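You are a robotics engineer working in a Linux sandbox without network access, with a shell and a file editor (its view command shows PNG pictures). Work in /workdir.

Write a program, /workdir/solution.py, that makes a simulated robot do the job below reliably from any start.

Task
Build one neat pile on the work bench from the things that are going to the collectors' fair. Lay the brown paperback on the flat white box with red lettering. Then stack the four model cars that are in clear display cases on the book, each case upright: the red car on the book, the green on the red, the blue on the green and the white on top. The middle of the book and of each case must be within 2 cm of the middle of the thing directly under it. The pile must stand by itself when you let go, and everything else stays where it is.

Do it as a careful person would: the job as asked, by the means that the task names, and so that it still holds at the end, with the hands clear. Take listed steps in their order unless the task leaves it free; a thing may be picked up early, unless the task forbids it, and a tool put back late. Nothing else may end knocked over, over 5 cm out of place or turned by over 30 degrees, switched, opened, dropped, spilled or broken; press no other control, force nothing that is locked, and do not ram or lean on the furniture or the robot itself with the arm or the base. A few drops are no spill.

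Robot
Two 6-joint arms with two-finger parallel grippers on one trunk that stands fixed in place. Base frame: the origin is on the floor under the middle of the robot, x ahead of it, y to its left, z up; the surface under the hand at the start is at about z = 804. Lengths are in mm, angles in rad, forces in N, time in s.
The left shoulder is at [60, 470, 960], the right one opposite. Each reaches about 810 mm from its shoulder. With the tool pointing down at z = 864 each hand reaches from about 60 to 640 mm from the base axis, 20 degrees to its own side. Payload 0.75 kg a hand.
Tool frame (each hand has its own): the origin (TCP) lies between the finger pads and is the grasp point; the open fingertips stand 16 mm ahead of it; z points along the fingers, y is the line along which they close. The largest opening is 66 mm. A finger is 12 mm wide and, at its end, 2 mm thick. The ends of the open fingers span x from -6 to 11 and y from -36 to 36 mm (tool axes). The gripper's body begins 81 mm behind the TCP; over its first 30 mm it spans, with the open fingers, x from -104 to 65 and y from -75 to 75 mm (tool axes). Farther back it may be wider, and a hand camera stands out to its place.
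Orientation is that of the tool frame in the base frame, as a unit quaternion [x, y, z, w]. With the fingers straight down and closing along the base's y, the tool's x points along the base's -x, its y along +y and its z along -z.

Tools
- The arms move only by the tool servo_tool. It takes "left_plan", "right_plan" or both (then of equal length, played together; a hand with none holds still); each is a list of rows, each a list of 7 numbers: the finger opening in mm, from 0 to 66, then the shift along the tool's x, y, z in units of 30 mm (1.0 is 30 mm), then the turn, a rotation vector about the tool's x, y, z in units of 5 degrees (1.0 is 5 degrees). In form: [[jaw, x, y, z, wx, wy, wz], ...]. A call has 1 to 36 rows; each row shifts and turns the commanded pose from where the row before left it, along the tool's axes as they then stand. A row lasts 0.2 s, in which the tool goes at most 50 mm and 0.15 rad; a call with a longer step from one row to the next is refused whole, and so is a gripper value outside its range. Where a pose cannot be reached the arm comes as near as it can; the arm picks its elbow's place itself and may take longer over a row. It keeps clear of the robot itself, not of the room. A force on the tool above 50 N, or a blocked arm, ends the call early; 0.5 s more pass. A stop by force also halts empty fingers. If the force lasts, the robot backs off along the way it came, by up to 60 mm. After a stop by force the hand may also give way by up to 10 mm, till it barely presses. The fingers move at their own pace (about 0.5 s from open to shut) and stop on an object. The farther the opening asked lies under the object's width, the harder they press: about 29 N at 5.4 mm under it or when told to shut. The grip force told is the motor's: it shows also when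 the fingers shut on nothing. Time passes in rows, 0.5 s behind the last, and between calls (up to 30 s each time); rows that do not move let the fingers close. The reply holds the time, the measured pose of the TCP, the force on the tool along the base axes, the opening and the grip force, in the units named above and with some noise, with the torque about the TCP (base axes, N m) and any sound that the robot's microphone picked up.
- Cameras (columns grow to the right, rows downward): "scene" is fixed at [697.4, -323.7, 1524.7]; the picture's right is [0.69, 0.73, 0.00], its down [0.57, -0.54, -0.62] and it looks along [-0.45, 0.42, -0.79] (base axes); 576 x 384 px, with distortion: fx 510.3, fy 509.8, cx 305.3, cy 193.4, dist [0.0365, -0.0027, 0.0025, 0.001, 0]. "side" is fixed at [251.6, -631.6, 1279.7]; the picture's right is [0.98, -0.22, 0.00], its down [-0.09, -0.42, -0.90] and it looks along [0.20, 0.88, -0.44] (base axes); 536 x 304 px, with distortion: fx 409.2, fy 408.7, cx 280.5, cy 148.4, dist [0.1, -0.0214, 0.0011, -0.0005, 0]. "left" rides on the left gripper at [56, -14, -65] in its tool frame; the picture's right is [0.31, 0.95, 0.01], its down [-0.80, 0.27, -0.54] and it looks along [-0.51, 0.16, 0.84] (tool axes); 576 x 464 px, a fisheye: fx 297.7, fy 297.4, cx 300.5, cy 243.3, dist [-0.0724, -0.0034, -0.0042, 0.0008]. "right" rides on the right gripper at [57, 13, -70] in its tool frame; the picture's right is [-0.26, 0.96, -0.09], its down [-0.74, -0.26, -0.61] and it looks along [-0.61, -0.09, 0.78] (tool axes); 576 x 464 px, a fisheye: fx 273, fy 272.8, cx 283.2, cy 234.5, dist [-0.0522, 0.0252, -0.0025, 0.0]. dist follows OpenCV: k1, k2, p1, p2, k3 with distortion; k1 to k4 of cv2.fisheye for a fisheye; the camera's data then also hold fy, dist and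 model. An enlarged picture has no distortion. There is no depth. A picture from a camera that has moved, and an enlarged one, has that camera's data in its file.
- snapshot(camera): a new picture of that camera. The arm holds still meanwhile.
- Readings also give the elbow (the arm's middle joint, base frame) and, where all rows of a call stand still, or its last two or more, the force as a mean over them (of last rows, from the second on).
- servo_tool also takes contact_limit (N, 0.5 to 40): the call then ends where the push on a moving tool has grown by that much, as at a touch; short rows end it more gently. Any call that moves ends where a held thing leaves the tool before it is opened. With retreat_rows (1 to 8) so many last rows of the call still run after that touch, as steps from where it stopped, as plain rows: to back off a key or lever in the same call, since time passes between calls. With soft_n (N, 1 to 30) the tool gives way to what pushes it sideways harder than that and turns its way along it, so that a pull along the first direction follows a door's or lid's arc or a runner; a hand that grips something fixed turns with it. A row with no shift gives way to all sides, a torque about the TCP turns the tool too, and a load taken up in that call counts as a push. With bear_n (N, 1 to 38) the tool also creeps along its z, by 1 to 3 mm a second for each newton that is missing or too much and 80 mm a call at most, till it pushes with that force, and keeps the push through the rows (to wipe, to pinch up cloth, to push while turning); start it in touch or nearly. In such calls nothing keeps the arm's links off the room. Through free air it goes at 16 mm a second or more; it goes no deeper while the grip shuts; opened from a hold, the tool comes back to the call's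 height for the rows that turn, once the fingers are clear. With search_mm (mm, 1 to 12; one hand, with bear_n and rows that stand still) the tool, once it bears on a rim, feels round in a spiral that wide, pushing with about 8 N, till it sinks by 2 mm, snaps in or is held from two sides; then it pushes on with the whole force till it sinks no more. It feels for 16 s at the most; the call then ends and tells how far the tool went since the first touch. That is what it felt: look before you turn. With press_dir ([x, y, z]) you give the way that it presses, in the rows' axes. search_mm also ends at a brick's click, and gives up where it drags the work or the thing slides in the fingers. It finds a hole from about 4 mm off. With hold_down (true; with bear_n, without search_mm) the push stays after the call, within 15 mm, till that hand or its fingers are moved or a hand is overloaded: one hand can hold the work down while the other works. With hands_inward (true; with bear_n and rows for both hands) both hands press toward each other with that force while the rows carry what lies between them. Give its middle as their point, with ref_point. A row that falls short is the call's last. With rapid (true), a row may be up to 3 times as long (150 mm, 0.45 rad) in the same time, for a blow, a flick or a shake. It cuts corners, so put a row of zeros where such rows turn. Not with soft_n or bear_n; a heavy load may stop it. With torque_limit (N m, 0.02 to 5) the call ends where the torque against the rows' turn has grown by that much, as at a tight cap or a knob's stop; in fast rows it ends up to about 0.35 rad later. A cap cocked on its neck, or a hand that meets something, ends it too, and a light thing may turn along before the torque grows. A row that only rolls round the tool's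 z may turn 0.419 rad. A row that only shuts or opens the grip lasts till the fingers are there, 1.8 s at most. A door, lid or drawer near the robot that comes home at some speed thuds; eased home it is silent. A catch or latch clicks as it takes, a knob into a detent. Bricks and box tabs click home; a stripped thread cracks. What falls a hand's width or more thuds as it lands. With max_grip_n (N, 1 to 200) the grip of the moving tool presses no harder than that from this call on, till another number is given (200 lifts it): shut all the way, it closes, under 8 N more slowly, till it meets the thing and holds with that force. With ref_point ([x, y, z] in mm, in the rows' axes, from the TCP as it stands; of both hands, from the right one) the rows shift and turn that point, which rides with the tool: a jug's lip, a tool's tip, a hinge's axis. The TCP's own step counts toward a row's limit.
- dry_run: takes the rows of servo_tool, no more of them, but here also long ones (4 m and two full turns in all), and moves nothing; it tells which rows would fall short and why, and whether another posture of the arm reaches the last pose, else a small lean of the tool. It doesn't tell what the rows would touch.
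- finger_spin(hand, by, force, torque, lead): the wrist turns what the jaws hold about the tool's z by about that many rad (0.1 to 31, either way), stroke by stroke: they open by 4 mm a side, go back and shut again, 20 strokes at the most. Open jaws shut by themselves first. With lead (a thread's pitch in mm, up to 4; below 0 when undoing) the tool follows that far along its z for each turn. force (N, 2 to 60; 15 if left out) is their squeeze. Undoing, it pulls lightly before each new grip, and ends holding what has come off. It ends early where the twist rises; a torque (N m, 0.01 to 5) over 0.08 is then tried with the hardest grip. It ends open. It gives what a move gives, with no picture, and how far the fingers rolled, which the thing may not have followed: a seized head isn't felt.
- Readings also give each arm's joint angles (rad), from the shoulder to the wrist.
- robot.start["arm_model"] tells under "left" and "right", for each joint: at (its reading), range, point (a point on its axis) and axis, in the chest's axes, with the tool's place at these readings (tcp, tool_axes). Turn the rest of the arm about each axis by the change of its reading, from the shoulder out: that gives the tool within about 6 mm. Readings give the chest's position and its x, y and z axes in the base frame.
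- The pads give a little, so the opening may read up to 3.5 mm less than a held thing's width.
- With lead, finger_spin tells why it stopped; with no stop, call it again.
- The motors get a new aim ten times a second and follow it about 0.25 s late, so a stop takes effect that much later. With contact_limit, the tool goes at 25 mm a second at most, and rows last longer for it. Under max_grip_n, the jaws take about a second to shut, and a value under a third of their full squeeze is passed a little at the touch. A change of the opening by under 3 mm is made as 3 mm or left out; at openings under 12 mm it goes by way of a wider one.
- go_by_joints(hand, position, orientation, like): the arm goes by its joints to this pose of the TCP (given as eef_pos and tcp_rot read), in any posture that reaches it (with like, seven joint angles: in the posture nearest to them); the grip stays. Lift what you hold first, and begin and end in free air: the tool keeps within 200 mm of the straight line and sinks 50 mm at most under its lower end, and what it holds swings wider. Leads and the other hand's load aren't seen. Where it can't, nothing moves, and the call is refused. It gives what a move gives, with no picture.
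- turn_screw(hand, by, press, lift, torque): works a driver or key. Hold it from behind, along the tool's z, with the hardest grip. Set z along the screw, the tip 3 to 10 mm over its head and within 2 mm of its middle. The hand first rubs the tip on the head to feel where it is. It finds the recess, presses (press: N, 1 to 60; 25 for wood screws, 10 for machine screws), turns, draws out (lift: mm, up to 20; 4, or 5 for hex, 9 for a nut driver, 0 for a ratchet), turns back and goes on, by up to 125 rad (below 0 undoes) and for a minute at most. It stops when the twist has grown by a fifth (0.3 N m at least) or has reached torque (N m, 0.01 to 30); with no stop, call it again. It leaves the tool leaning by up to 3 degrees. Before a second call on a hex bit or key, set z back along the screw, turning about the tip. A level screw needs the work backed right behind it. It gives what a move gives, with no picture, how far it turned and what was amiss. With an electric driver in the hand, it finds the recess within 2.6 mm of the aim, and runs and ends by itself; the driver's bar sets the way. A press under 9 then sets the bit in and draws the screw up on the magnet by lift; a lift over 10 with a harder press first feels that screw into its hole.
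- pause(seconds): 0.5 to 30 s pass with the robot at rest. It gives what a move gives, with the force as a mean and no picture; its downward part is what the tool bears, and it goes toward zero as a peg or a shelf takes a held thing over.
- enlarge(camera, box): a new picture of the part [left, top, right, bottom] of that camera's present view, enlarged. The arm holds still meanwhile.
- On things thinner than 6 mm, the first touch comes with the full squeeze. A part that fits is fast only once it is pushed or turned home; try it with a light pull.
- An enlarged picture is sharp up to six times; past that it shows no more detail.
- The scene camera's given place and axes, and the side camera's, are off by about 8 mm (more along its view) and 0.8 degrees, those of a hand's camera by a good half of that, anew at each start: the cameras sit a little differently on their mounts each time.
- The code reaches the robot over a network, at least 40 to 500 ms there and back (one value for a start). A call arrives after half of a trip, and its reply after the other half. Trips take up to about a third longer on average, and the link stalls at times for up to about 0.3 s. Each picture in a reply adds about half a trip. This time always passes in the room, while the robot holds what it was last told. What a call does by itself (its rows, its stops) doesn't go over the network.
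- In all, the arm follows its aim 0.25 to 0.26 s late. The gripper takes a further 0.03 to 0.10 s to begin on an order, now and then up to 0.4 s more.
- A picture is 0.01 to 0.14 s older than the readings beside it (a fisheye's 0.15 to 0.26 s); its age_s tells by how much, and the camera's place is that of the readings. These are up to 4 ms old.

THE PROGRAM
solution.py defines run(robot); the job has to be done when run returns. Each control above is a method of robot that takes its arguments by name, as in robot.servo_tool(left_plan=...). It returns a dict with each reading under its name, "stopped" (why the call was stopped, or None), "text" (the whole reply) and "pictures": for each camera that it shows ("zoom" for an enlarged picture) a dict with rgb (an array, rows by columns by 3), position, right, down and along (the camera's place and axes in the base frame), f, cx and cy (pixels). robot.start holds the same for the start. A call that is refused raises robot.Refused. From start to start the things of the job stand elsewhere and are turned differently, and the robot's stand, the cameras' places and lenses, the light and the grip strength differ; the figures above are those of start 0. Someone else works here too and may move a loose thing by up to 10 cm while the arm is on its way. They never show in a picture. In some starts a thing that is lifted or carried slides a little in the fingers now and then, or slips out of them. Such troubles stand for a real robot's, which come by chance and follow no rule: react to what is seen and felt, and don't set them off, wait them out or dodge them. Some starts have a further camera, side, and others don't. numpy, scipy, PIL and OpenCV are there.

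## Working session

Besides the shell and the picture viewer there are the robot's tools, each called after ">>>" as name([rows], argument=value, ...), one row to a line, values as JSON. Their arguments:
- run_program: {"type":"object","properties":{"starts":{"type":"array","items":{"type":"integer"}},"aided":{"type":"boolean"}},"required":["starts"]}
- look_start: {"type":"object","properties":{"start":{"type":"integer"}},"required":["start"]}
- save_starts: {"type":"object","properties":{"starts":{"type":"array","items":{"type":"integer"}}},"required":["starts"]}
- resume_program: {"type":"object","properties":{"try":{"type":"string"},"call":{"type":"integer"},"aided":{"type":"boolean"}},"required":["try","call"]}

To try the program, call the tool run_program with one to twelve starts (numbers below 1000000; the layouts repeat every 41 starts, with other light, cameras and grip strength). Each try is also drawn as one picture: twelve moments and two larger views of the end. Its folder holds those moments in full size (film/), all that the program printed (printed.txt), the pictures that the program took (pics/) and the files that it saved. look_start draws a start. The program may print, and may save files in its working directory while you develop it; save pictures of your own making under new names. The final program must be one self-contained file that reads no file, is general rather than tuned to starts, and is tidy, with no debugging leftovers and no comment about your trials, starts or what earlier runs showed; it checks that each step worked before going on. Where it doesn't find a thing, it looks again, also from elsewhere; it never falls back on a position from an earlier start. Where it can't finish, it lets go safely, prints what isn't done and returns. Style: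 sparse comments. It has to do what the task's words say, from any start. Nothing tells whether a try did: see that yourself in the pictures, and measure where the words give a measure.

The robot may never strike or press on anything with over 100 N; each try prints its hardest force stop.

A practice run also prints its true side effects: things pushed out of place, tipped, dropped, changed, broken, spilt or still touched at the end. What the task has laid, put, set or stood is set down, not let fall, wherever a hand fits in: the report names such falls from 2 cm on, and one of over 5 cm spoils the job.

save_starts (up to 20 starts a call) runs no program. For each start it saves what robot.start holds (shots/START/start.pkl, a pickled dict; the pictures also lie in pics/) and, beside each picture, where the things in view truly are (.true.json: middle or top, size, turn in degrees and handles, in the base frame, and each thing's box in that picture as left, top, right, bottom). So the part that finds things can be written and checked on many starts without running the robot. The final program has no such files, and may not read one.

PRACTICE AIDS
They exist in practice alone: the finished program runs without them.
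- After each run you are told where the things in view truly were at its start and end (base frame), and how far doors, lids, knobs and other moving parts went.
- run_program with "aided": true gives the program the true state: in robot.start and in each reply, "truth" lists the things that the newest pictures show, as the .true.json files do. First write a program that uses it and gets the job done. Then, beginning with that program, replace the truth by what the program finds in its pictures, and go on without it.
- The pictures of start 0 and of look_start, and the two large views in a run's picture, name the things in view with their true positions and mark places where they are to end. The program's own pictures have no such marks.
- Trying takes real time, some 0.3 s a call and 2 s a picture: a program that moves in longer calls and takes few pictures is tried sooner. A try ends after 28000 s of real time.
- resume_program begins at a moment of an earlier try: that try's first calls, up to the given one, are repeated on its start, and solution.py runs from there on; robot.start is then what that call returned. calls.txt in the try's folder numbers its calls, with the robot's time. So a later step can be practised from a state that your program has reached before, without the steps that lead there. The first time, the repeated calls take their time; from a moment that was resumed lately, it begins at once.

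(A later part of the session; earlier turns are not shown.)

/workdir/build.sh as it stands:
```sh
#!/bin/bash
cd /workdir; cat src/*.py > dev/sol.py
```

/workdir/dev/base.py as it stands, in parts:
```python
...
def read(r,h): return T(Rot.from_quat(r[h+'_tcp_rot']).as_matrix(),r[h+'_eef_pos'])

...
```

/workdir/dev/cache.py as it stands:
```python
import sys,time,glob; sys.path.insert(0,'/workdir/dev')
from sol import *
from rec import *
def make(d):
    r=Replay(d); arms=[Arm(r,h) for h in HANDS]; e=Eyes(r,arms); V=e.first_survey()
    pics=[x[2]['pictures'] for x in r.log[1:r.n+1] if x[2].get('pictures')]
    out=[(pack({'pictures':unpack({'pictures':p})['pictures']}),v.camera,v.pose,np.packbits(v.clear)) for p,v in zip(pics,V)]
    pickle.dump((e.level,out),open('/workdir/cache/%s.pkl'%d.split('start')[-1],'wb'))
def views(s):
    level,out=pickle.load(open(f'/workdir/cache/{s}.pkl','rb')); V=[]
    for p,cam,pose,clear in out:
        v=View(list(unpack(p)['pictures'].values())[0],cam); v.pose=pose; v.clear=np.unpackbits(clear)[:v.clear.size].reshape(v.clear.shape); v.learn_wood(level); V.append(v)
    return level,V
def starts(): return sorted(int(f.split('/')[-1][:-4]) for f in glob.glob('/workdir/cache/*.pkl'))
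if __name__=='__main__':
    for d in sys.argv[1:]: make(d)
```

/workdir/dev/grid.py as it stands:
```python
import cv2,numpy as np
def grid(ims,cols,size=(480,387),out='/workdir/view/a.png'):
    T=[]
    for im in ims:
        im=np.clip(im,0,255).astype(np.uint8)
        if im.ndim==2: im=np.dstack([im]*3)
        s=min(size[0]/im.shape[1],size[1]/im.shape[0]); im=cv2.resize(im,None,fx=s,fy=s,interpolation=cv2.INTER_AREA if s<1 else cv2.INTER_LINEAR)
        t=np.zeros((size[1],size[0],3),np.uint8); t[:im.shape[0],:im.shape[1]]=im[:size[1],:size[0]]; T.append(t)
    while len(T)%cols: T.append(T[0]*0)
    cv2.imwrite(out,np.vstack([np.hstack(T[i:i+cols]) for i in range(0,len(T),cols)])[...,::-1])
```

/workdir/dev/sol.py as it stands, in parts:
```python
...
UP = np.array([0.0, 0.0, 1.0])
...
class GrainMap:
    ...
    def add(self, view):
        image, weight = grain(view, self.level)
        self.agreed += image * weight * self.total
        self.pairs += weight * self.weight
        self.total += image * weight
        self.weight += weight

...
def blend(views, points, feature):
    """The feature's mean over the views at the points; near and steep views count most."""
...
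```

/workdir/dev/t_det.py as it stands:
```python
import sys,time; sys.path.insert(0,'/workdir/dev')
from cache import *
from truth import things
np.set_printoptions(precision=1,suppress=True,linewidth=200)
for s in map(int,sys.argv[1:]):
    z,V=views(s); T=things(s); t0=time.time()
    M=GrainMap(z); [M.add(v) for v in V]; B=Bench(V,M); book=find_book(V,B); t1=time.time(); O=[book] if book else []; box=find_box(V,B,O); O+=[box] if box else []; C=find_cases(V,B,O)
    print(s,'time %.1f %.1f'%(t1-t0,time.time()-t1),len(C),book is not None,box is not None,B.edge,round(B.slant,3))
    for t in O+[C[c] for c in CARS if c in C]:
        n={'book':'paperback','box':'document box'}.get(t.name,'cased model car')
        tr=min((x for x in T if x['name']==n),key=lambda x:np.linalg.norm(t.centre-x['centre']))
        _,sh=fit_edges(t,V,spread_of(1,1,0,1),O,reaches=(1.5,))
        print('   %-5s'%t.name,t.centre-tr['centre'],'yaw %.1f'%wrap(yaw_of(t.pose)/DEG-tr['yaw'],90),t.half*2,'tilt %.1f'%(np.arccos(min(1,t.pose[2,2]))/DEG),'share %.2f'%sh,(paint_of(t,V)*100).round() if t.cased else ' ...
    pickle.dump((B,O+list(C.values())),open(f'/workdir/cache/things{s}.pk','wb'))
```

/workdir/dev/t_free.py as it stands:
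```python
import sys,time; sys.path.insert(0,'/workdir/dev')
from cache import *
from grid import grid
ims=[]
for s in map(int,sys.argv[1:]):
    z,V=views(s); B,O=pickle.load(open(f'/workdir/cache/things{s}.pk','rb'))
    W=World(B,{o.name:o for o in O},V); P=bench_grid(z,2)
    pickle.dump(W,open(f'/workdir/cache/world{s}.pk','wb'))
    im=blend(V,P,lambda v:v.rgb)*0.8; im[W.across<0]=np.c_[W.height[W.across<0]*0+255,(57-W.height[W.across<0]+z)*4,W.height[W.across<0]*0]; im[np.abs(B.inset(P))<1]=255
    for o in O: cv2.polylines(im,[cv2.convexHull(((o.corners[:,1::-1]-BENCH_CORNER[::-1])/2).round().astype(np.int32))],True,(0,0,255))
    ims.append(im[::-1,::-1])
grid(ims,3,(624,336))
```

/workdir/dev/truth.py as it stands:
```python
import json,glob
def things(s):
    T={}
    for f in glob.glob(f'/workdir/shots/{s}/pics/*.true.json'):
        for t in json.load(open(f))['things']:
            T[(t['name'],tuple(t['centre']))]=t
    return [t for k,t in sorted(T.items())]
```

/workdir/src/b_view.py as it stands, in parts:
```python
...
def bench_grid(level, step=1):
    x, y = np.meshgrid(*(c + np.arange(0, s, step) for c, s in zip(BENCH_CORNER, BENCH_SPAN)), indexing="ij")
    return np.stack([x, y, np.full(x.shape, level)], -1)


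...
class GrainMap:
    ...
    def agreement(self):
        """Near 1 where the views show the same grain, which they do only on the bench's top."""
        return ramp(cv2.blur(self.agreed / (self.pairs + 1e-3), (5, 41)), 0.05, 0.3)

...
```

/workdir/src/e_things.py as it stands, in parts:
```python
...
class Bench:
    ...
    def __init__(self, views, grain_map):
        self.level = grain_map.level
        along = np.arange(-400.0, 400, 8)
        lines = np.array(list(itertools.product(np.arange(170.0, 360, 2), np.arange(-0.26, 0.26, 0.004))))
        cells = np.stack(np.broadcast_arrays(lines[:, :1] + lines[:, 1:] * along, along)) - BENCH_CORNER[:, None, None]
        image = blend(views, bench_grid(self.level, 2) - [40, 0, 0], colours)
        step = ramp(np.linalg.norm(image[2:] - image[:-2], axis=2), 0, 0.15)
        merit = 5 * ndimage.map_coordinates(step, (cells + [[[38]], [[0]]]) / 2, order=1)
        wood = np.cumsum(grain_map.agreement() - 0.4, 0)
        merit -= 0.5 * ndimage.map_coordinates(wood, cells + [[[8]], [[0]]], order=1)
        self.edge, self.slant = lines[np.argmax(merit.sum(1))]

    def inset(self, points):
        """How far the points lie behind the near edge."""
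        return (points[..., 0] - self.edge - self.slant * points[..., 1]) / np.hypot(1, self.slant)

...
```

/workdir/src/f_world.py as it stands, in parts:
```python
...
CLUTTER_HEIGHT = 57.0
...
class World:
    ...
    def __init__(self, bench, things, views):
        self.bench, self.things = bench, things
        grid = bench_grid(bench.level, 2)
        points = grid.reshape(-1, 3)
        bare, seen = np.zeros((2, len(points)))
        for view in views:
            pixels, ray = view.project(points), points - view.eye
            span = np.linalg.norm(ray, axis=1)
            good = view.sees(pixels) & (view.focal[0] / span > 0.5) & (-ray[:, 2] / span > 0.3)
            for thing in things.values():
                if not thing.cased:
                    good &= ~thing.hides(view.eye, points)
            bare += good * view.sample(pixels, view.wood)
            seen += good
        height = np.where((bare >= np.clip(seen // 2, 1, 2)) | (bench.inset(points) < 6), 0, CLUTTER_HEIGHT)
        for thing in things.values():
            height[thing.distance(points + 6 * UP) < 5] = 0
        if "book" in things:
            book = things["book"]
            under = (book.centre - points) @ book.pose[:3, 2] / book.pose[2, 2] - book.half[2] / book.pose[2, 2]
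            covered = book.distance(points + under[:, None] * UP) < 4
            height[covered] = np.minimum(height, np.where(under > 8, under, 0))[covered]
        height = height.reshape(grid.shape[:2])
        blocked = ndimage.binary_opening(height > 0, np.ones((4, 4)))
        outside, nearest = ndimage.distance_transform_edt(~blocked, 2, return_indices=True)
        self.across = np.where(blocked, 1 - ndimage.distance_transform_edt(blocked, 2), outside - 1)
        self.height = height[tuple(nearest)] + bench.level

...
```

View /workdir/view/a.png

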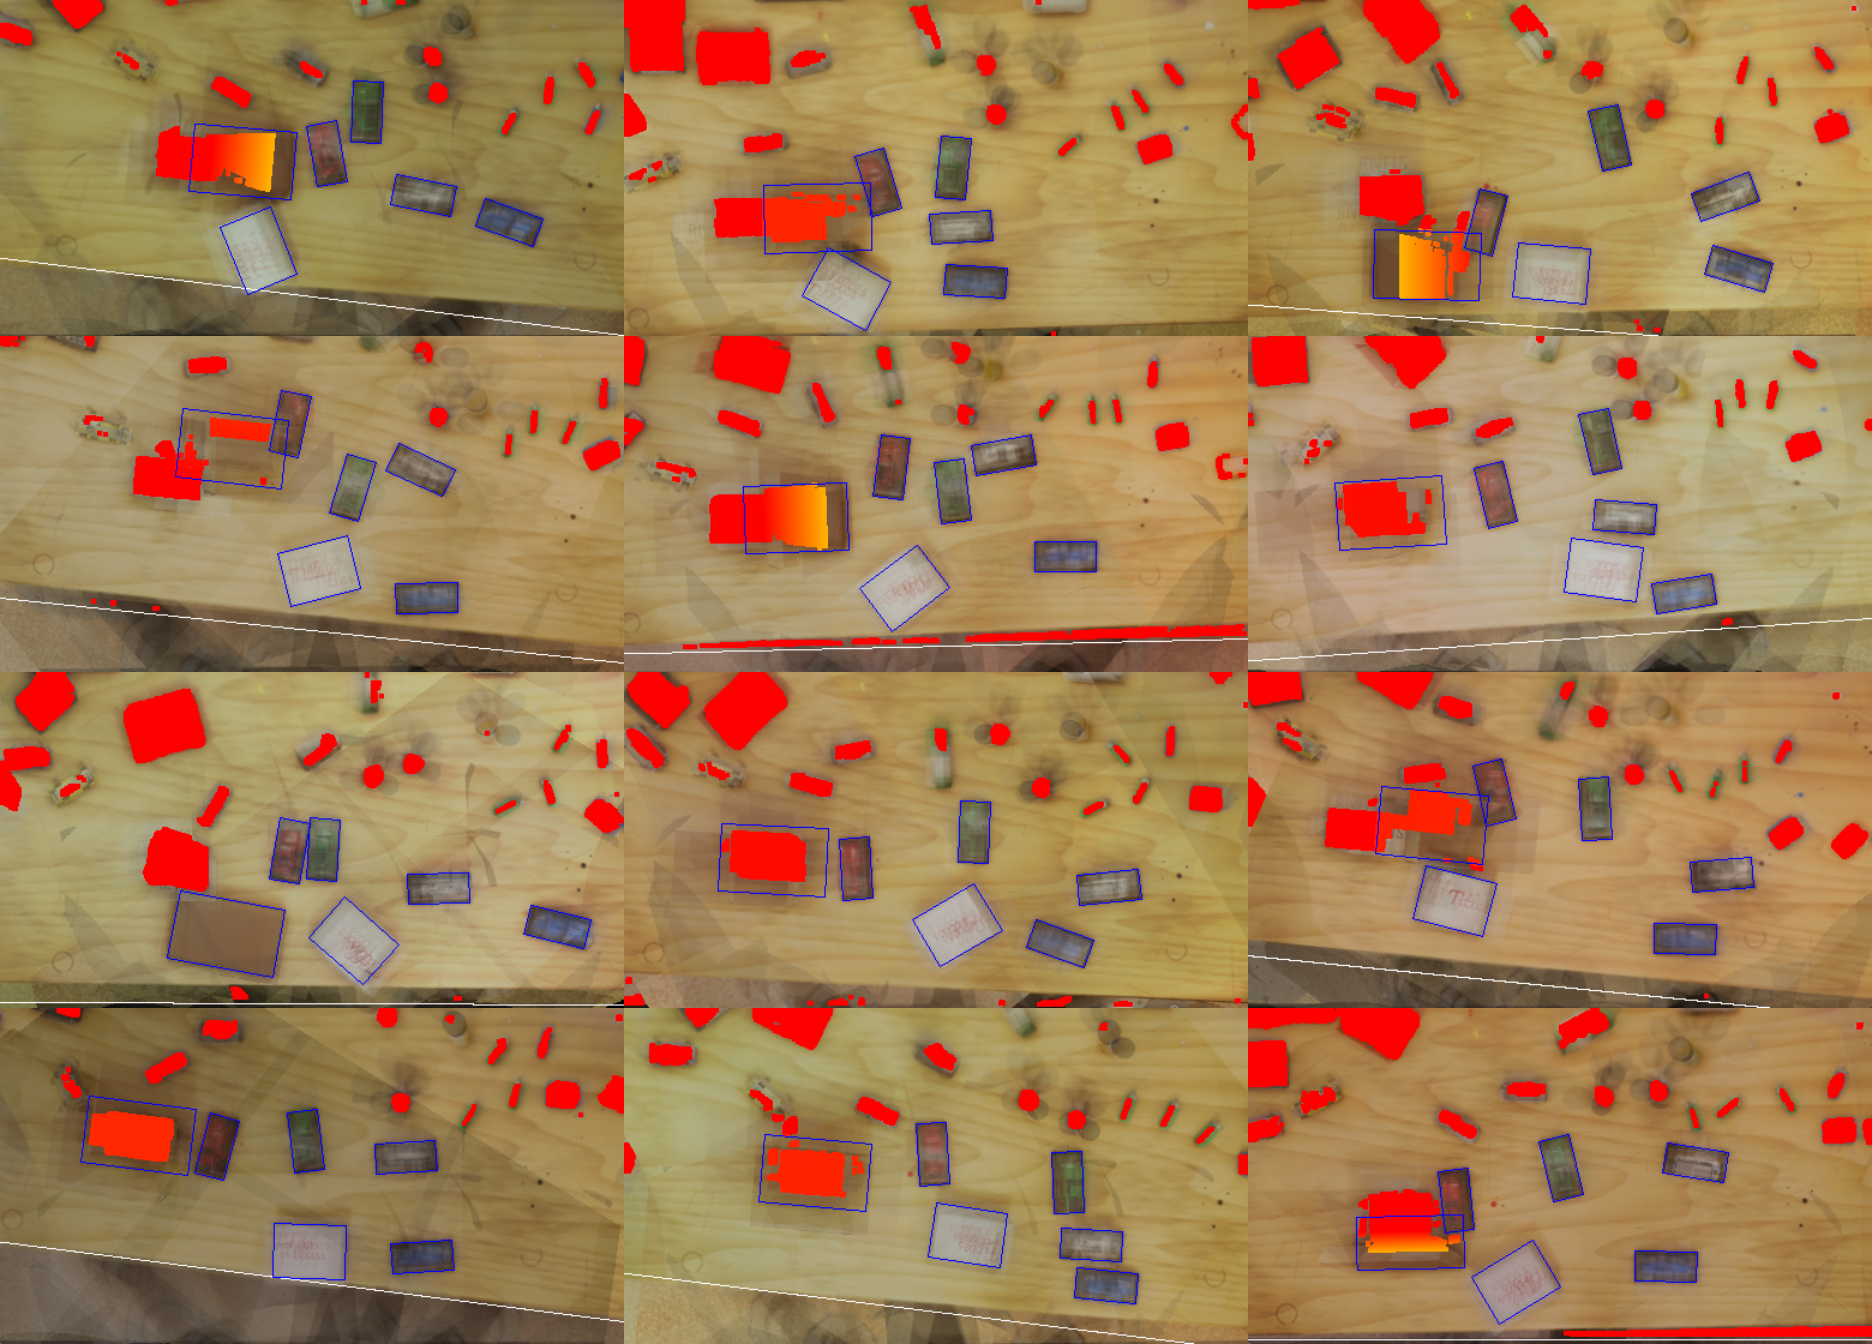

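```bash
cd /workdir; cat > dev/t_dbg.py <<'E'
import sys,time; sys.path.insert(0,'/workdir/dev')
from cache import *
from grid import grid
ims=[]
for s in (5,14,23):
    z,V=views(s); M=GrainMap(z); [M.add(v) for v in V]
    ims+=[M.agreement()*255,blend(V,bench_grid(z,2),lambda v:1-v.wood)[...,0]*255,blend(V,bench_grid(z+44,2),blackness)[...,0]*255]
ims=[i[::-1,::-1] for i in ims]
ims+=[v.rgb*np.where(v.wood[...,None]>0,[0.5,1,1],1) for v in (V[0],V[-4],V[-10])]
grid(ims,3,(600,330))
E
python3 dev/t_dbg.py
```

```text
(no output)
```

View /workdir/view/a.png

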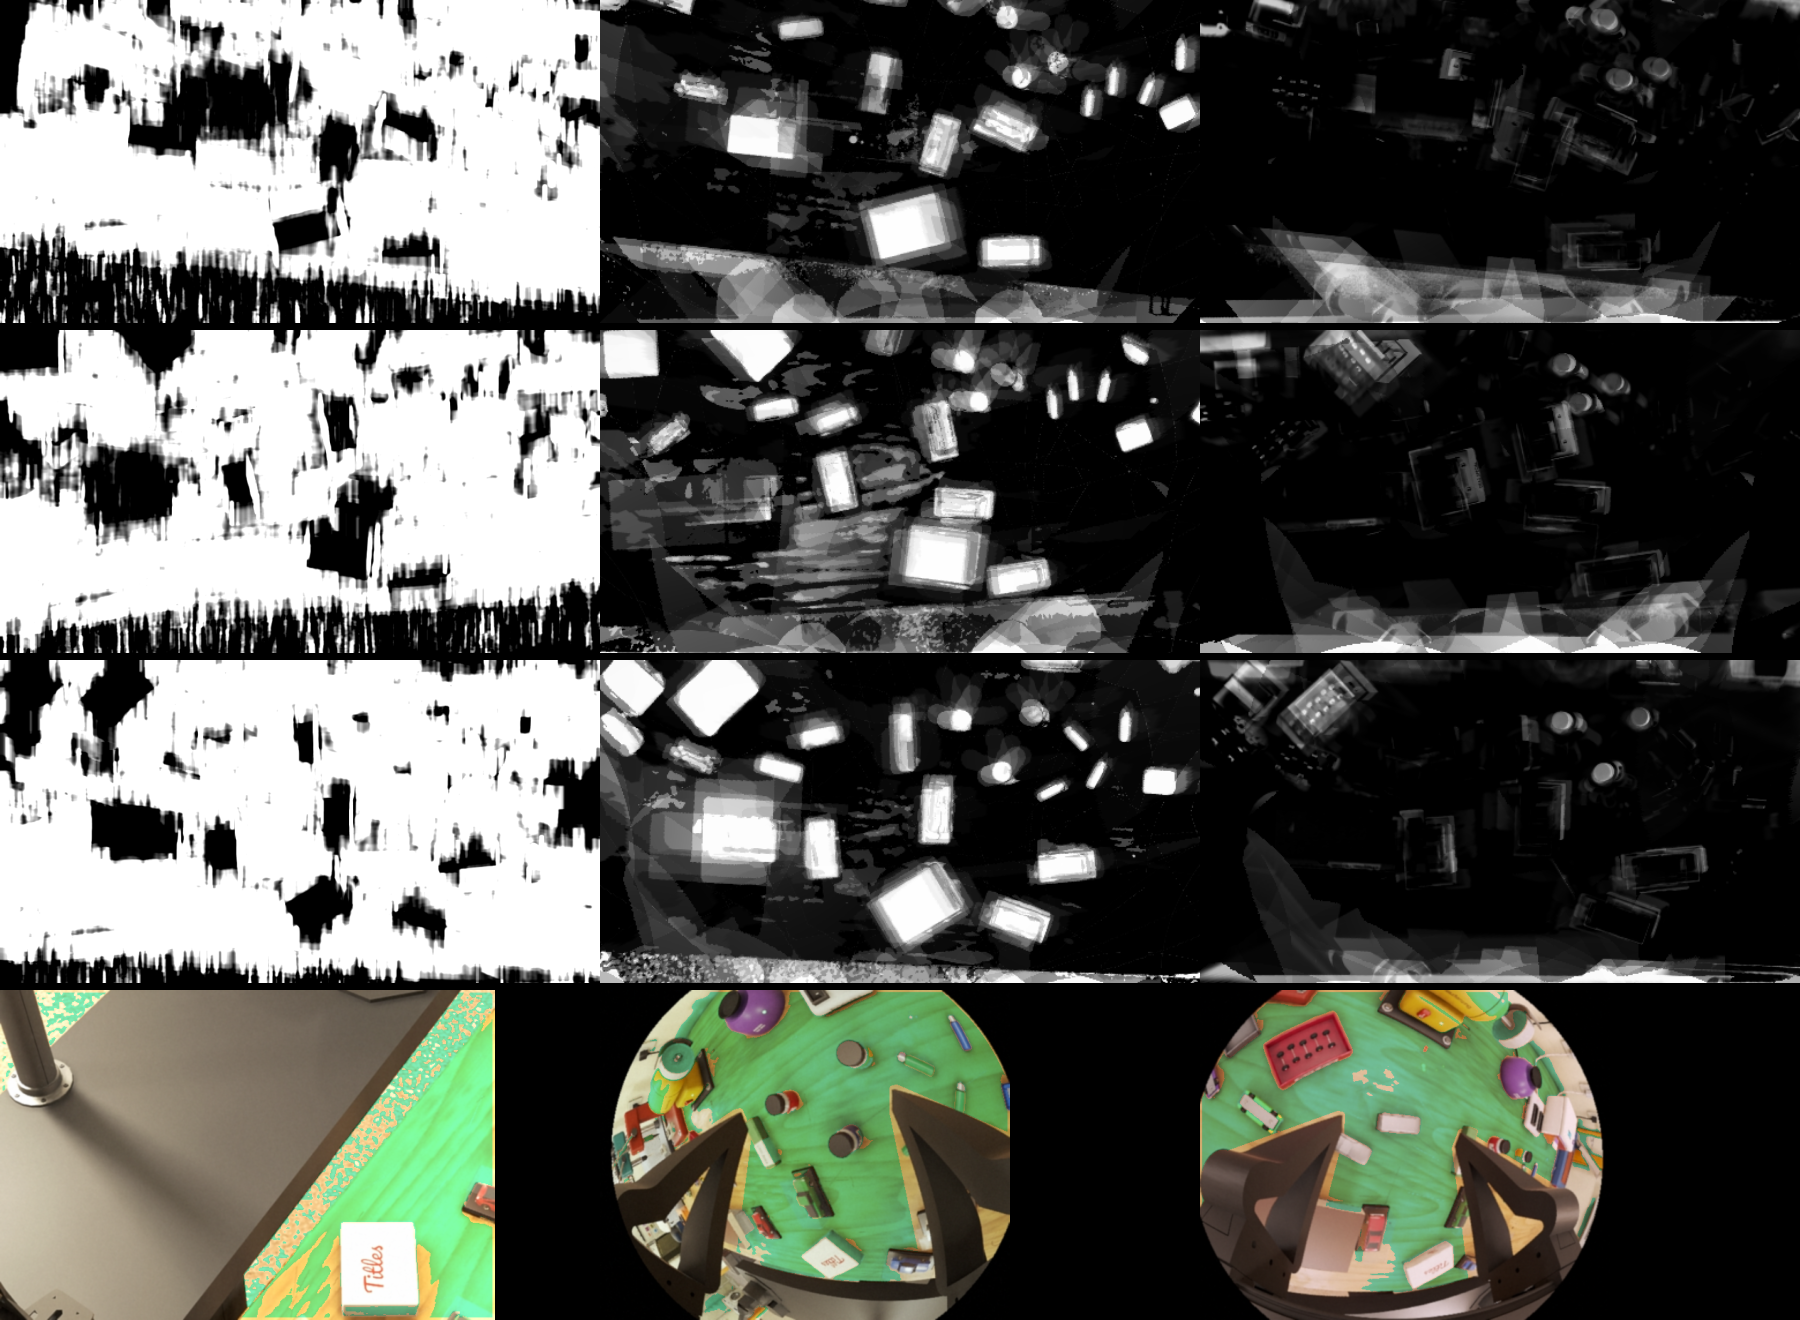

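```bash
cd /workdir; python3 - <<'E'
p='/workdir/src/e_things.py'; s=open(p).read()
a=s.index("        image = blend(views, bench_grid(self.level, 2) - [40"); b=s.index("    def inset(self")
s=s[:a]+'''        wood = np.cumsum(grain_map.agreement() - 0.6, 0)
        merit = -0.02 * ndimage.map_coordinates(wood, cells, order=1).mean(1)
        image = blend(views, bench_grid(self.level, 2) - [40, 0, 0], colours)
        step = np.clip(image[2:] - image[:-2], -0.1, 0.1).transpose(2, 0, 1) * 10
        merit += np.linalg.norm([ndimage.map_coordinates(s, (cells + [[[38]], [[0]]]) / 2, order=1).mean(1) for s in step], axis=0)
        self.edge, self.slant = lines[np.argmax(merit)]

'''+s[b:]
open(p,'w').write(s)
p='/workdir/src/f_world.py'; s=open(p).read()
s=s.replace('''        height = np.where((bare >= np.clip(seen // 2, 1, 2)) | (bench.inset(points) < 6), 0, CLUTTER_HEIGHT)
''','''        lids = ndimage.binary_opening(blend(views, grid + 44 * UP, blackness)[..., 0] > 0.3, np.ones((7, 7))).ravel()
        taken = lids | (bare < np.maximum(np.clip(seen // 2, 1, 2), 0.36 * seen))
        height = np.where(taken & (bench.inset(points) > 6 + 70 * lids), CLUTTER_HEIGHT, 0)
''')
open(p,'w').write(s)
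E
./build.sh; export OMP_NUM_THREADS=1 OPENBLAS_NUM_THREADS=1; python3 dev/t_det.py 1 2 4 5 11 14 > /tmp/a & python3 dev/t_det.py 16 23 27 33 35 40 > /tmp/b; wait; cat /tmp/a /tmp/b | grep -E "time"; python3 dev/t_free.py 1 2 4 5 11 14 16 23 27 33 35 40
```

```text
1 time 2.8 2.0 4 True True 276.0 0.08
2 time 2.8 1.7 4 True True 206.0 -0.028
4 time 2.5 1.8 4 True True 240.0 -0.02
5 time 2.6 1.7 4 True True 290.0 0.104
11 time 2.5 1.8 4 True True 262.0 -0.032
14 time 2.5 1.7 4 True True 280.0 -0.068
16 time 2.9 1.9 4 True True 236.0 0.012
23 time 2.6 1.7 4 True True 232.0 0.044
27 time 2.5 1.7 4 True True 258.0 0.092
33 time 2.8 1.9 4 True True 302.0 0.12
35 time 2.8 2.0 4 True True 266.0 0.08
40 time 2.8 1.8 4 True True 222.0 -0.016
```

View /workdir/view/a.png

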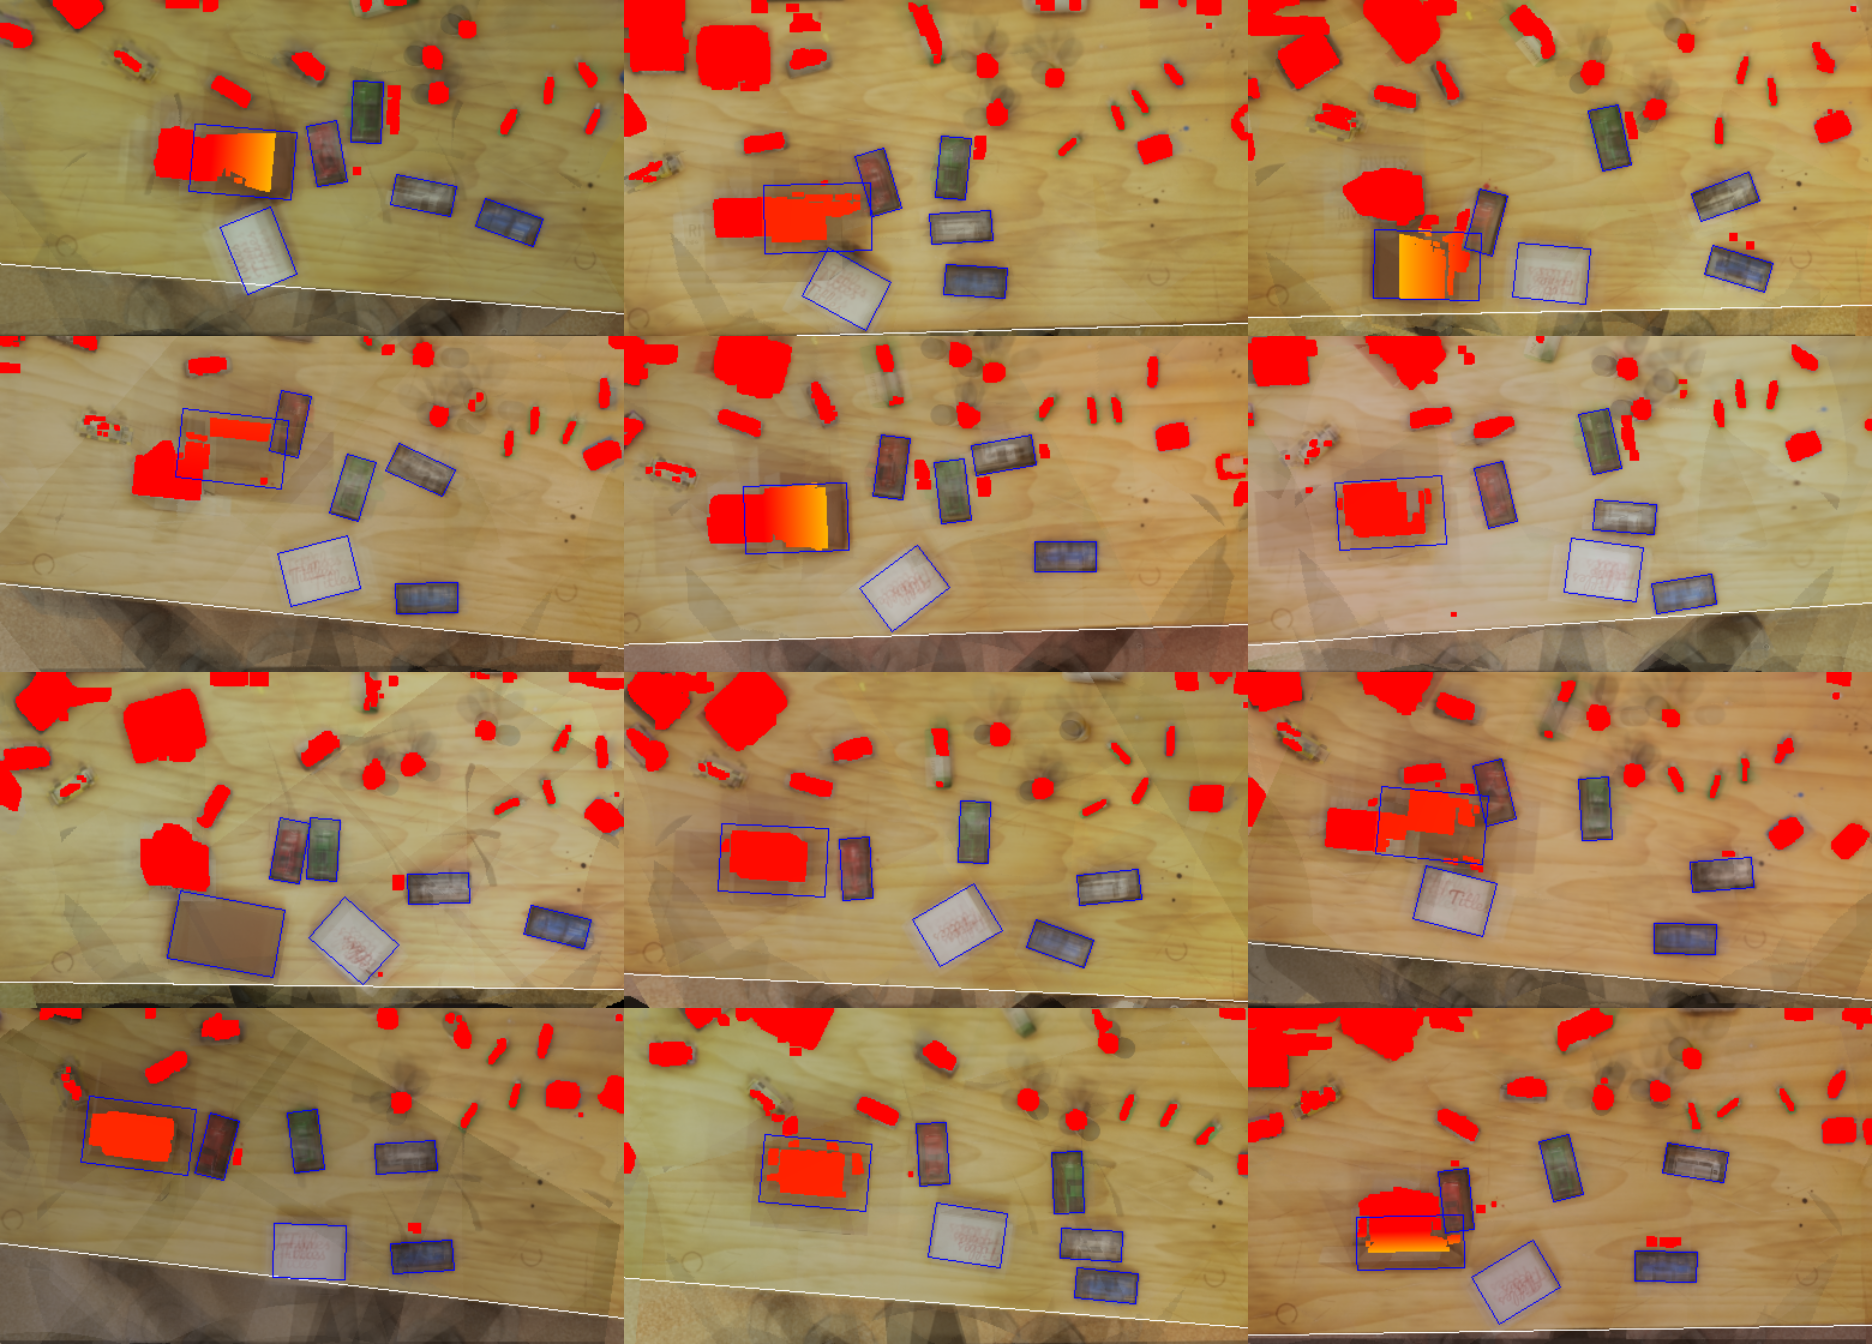

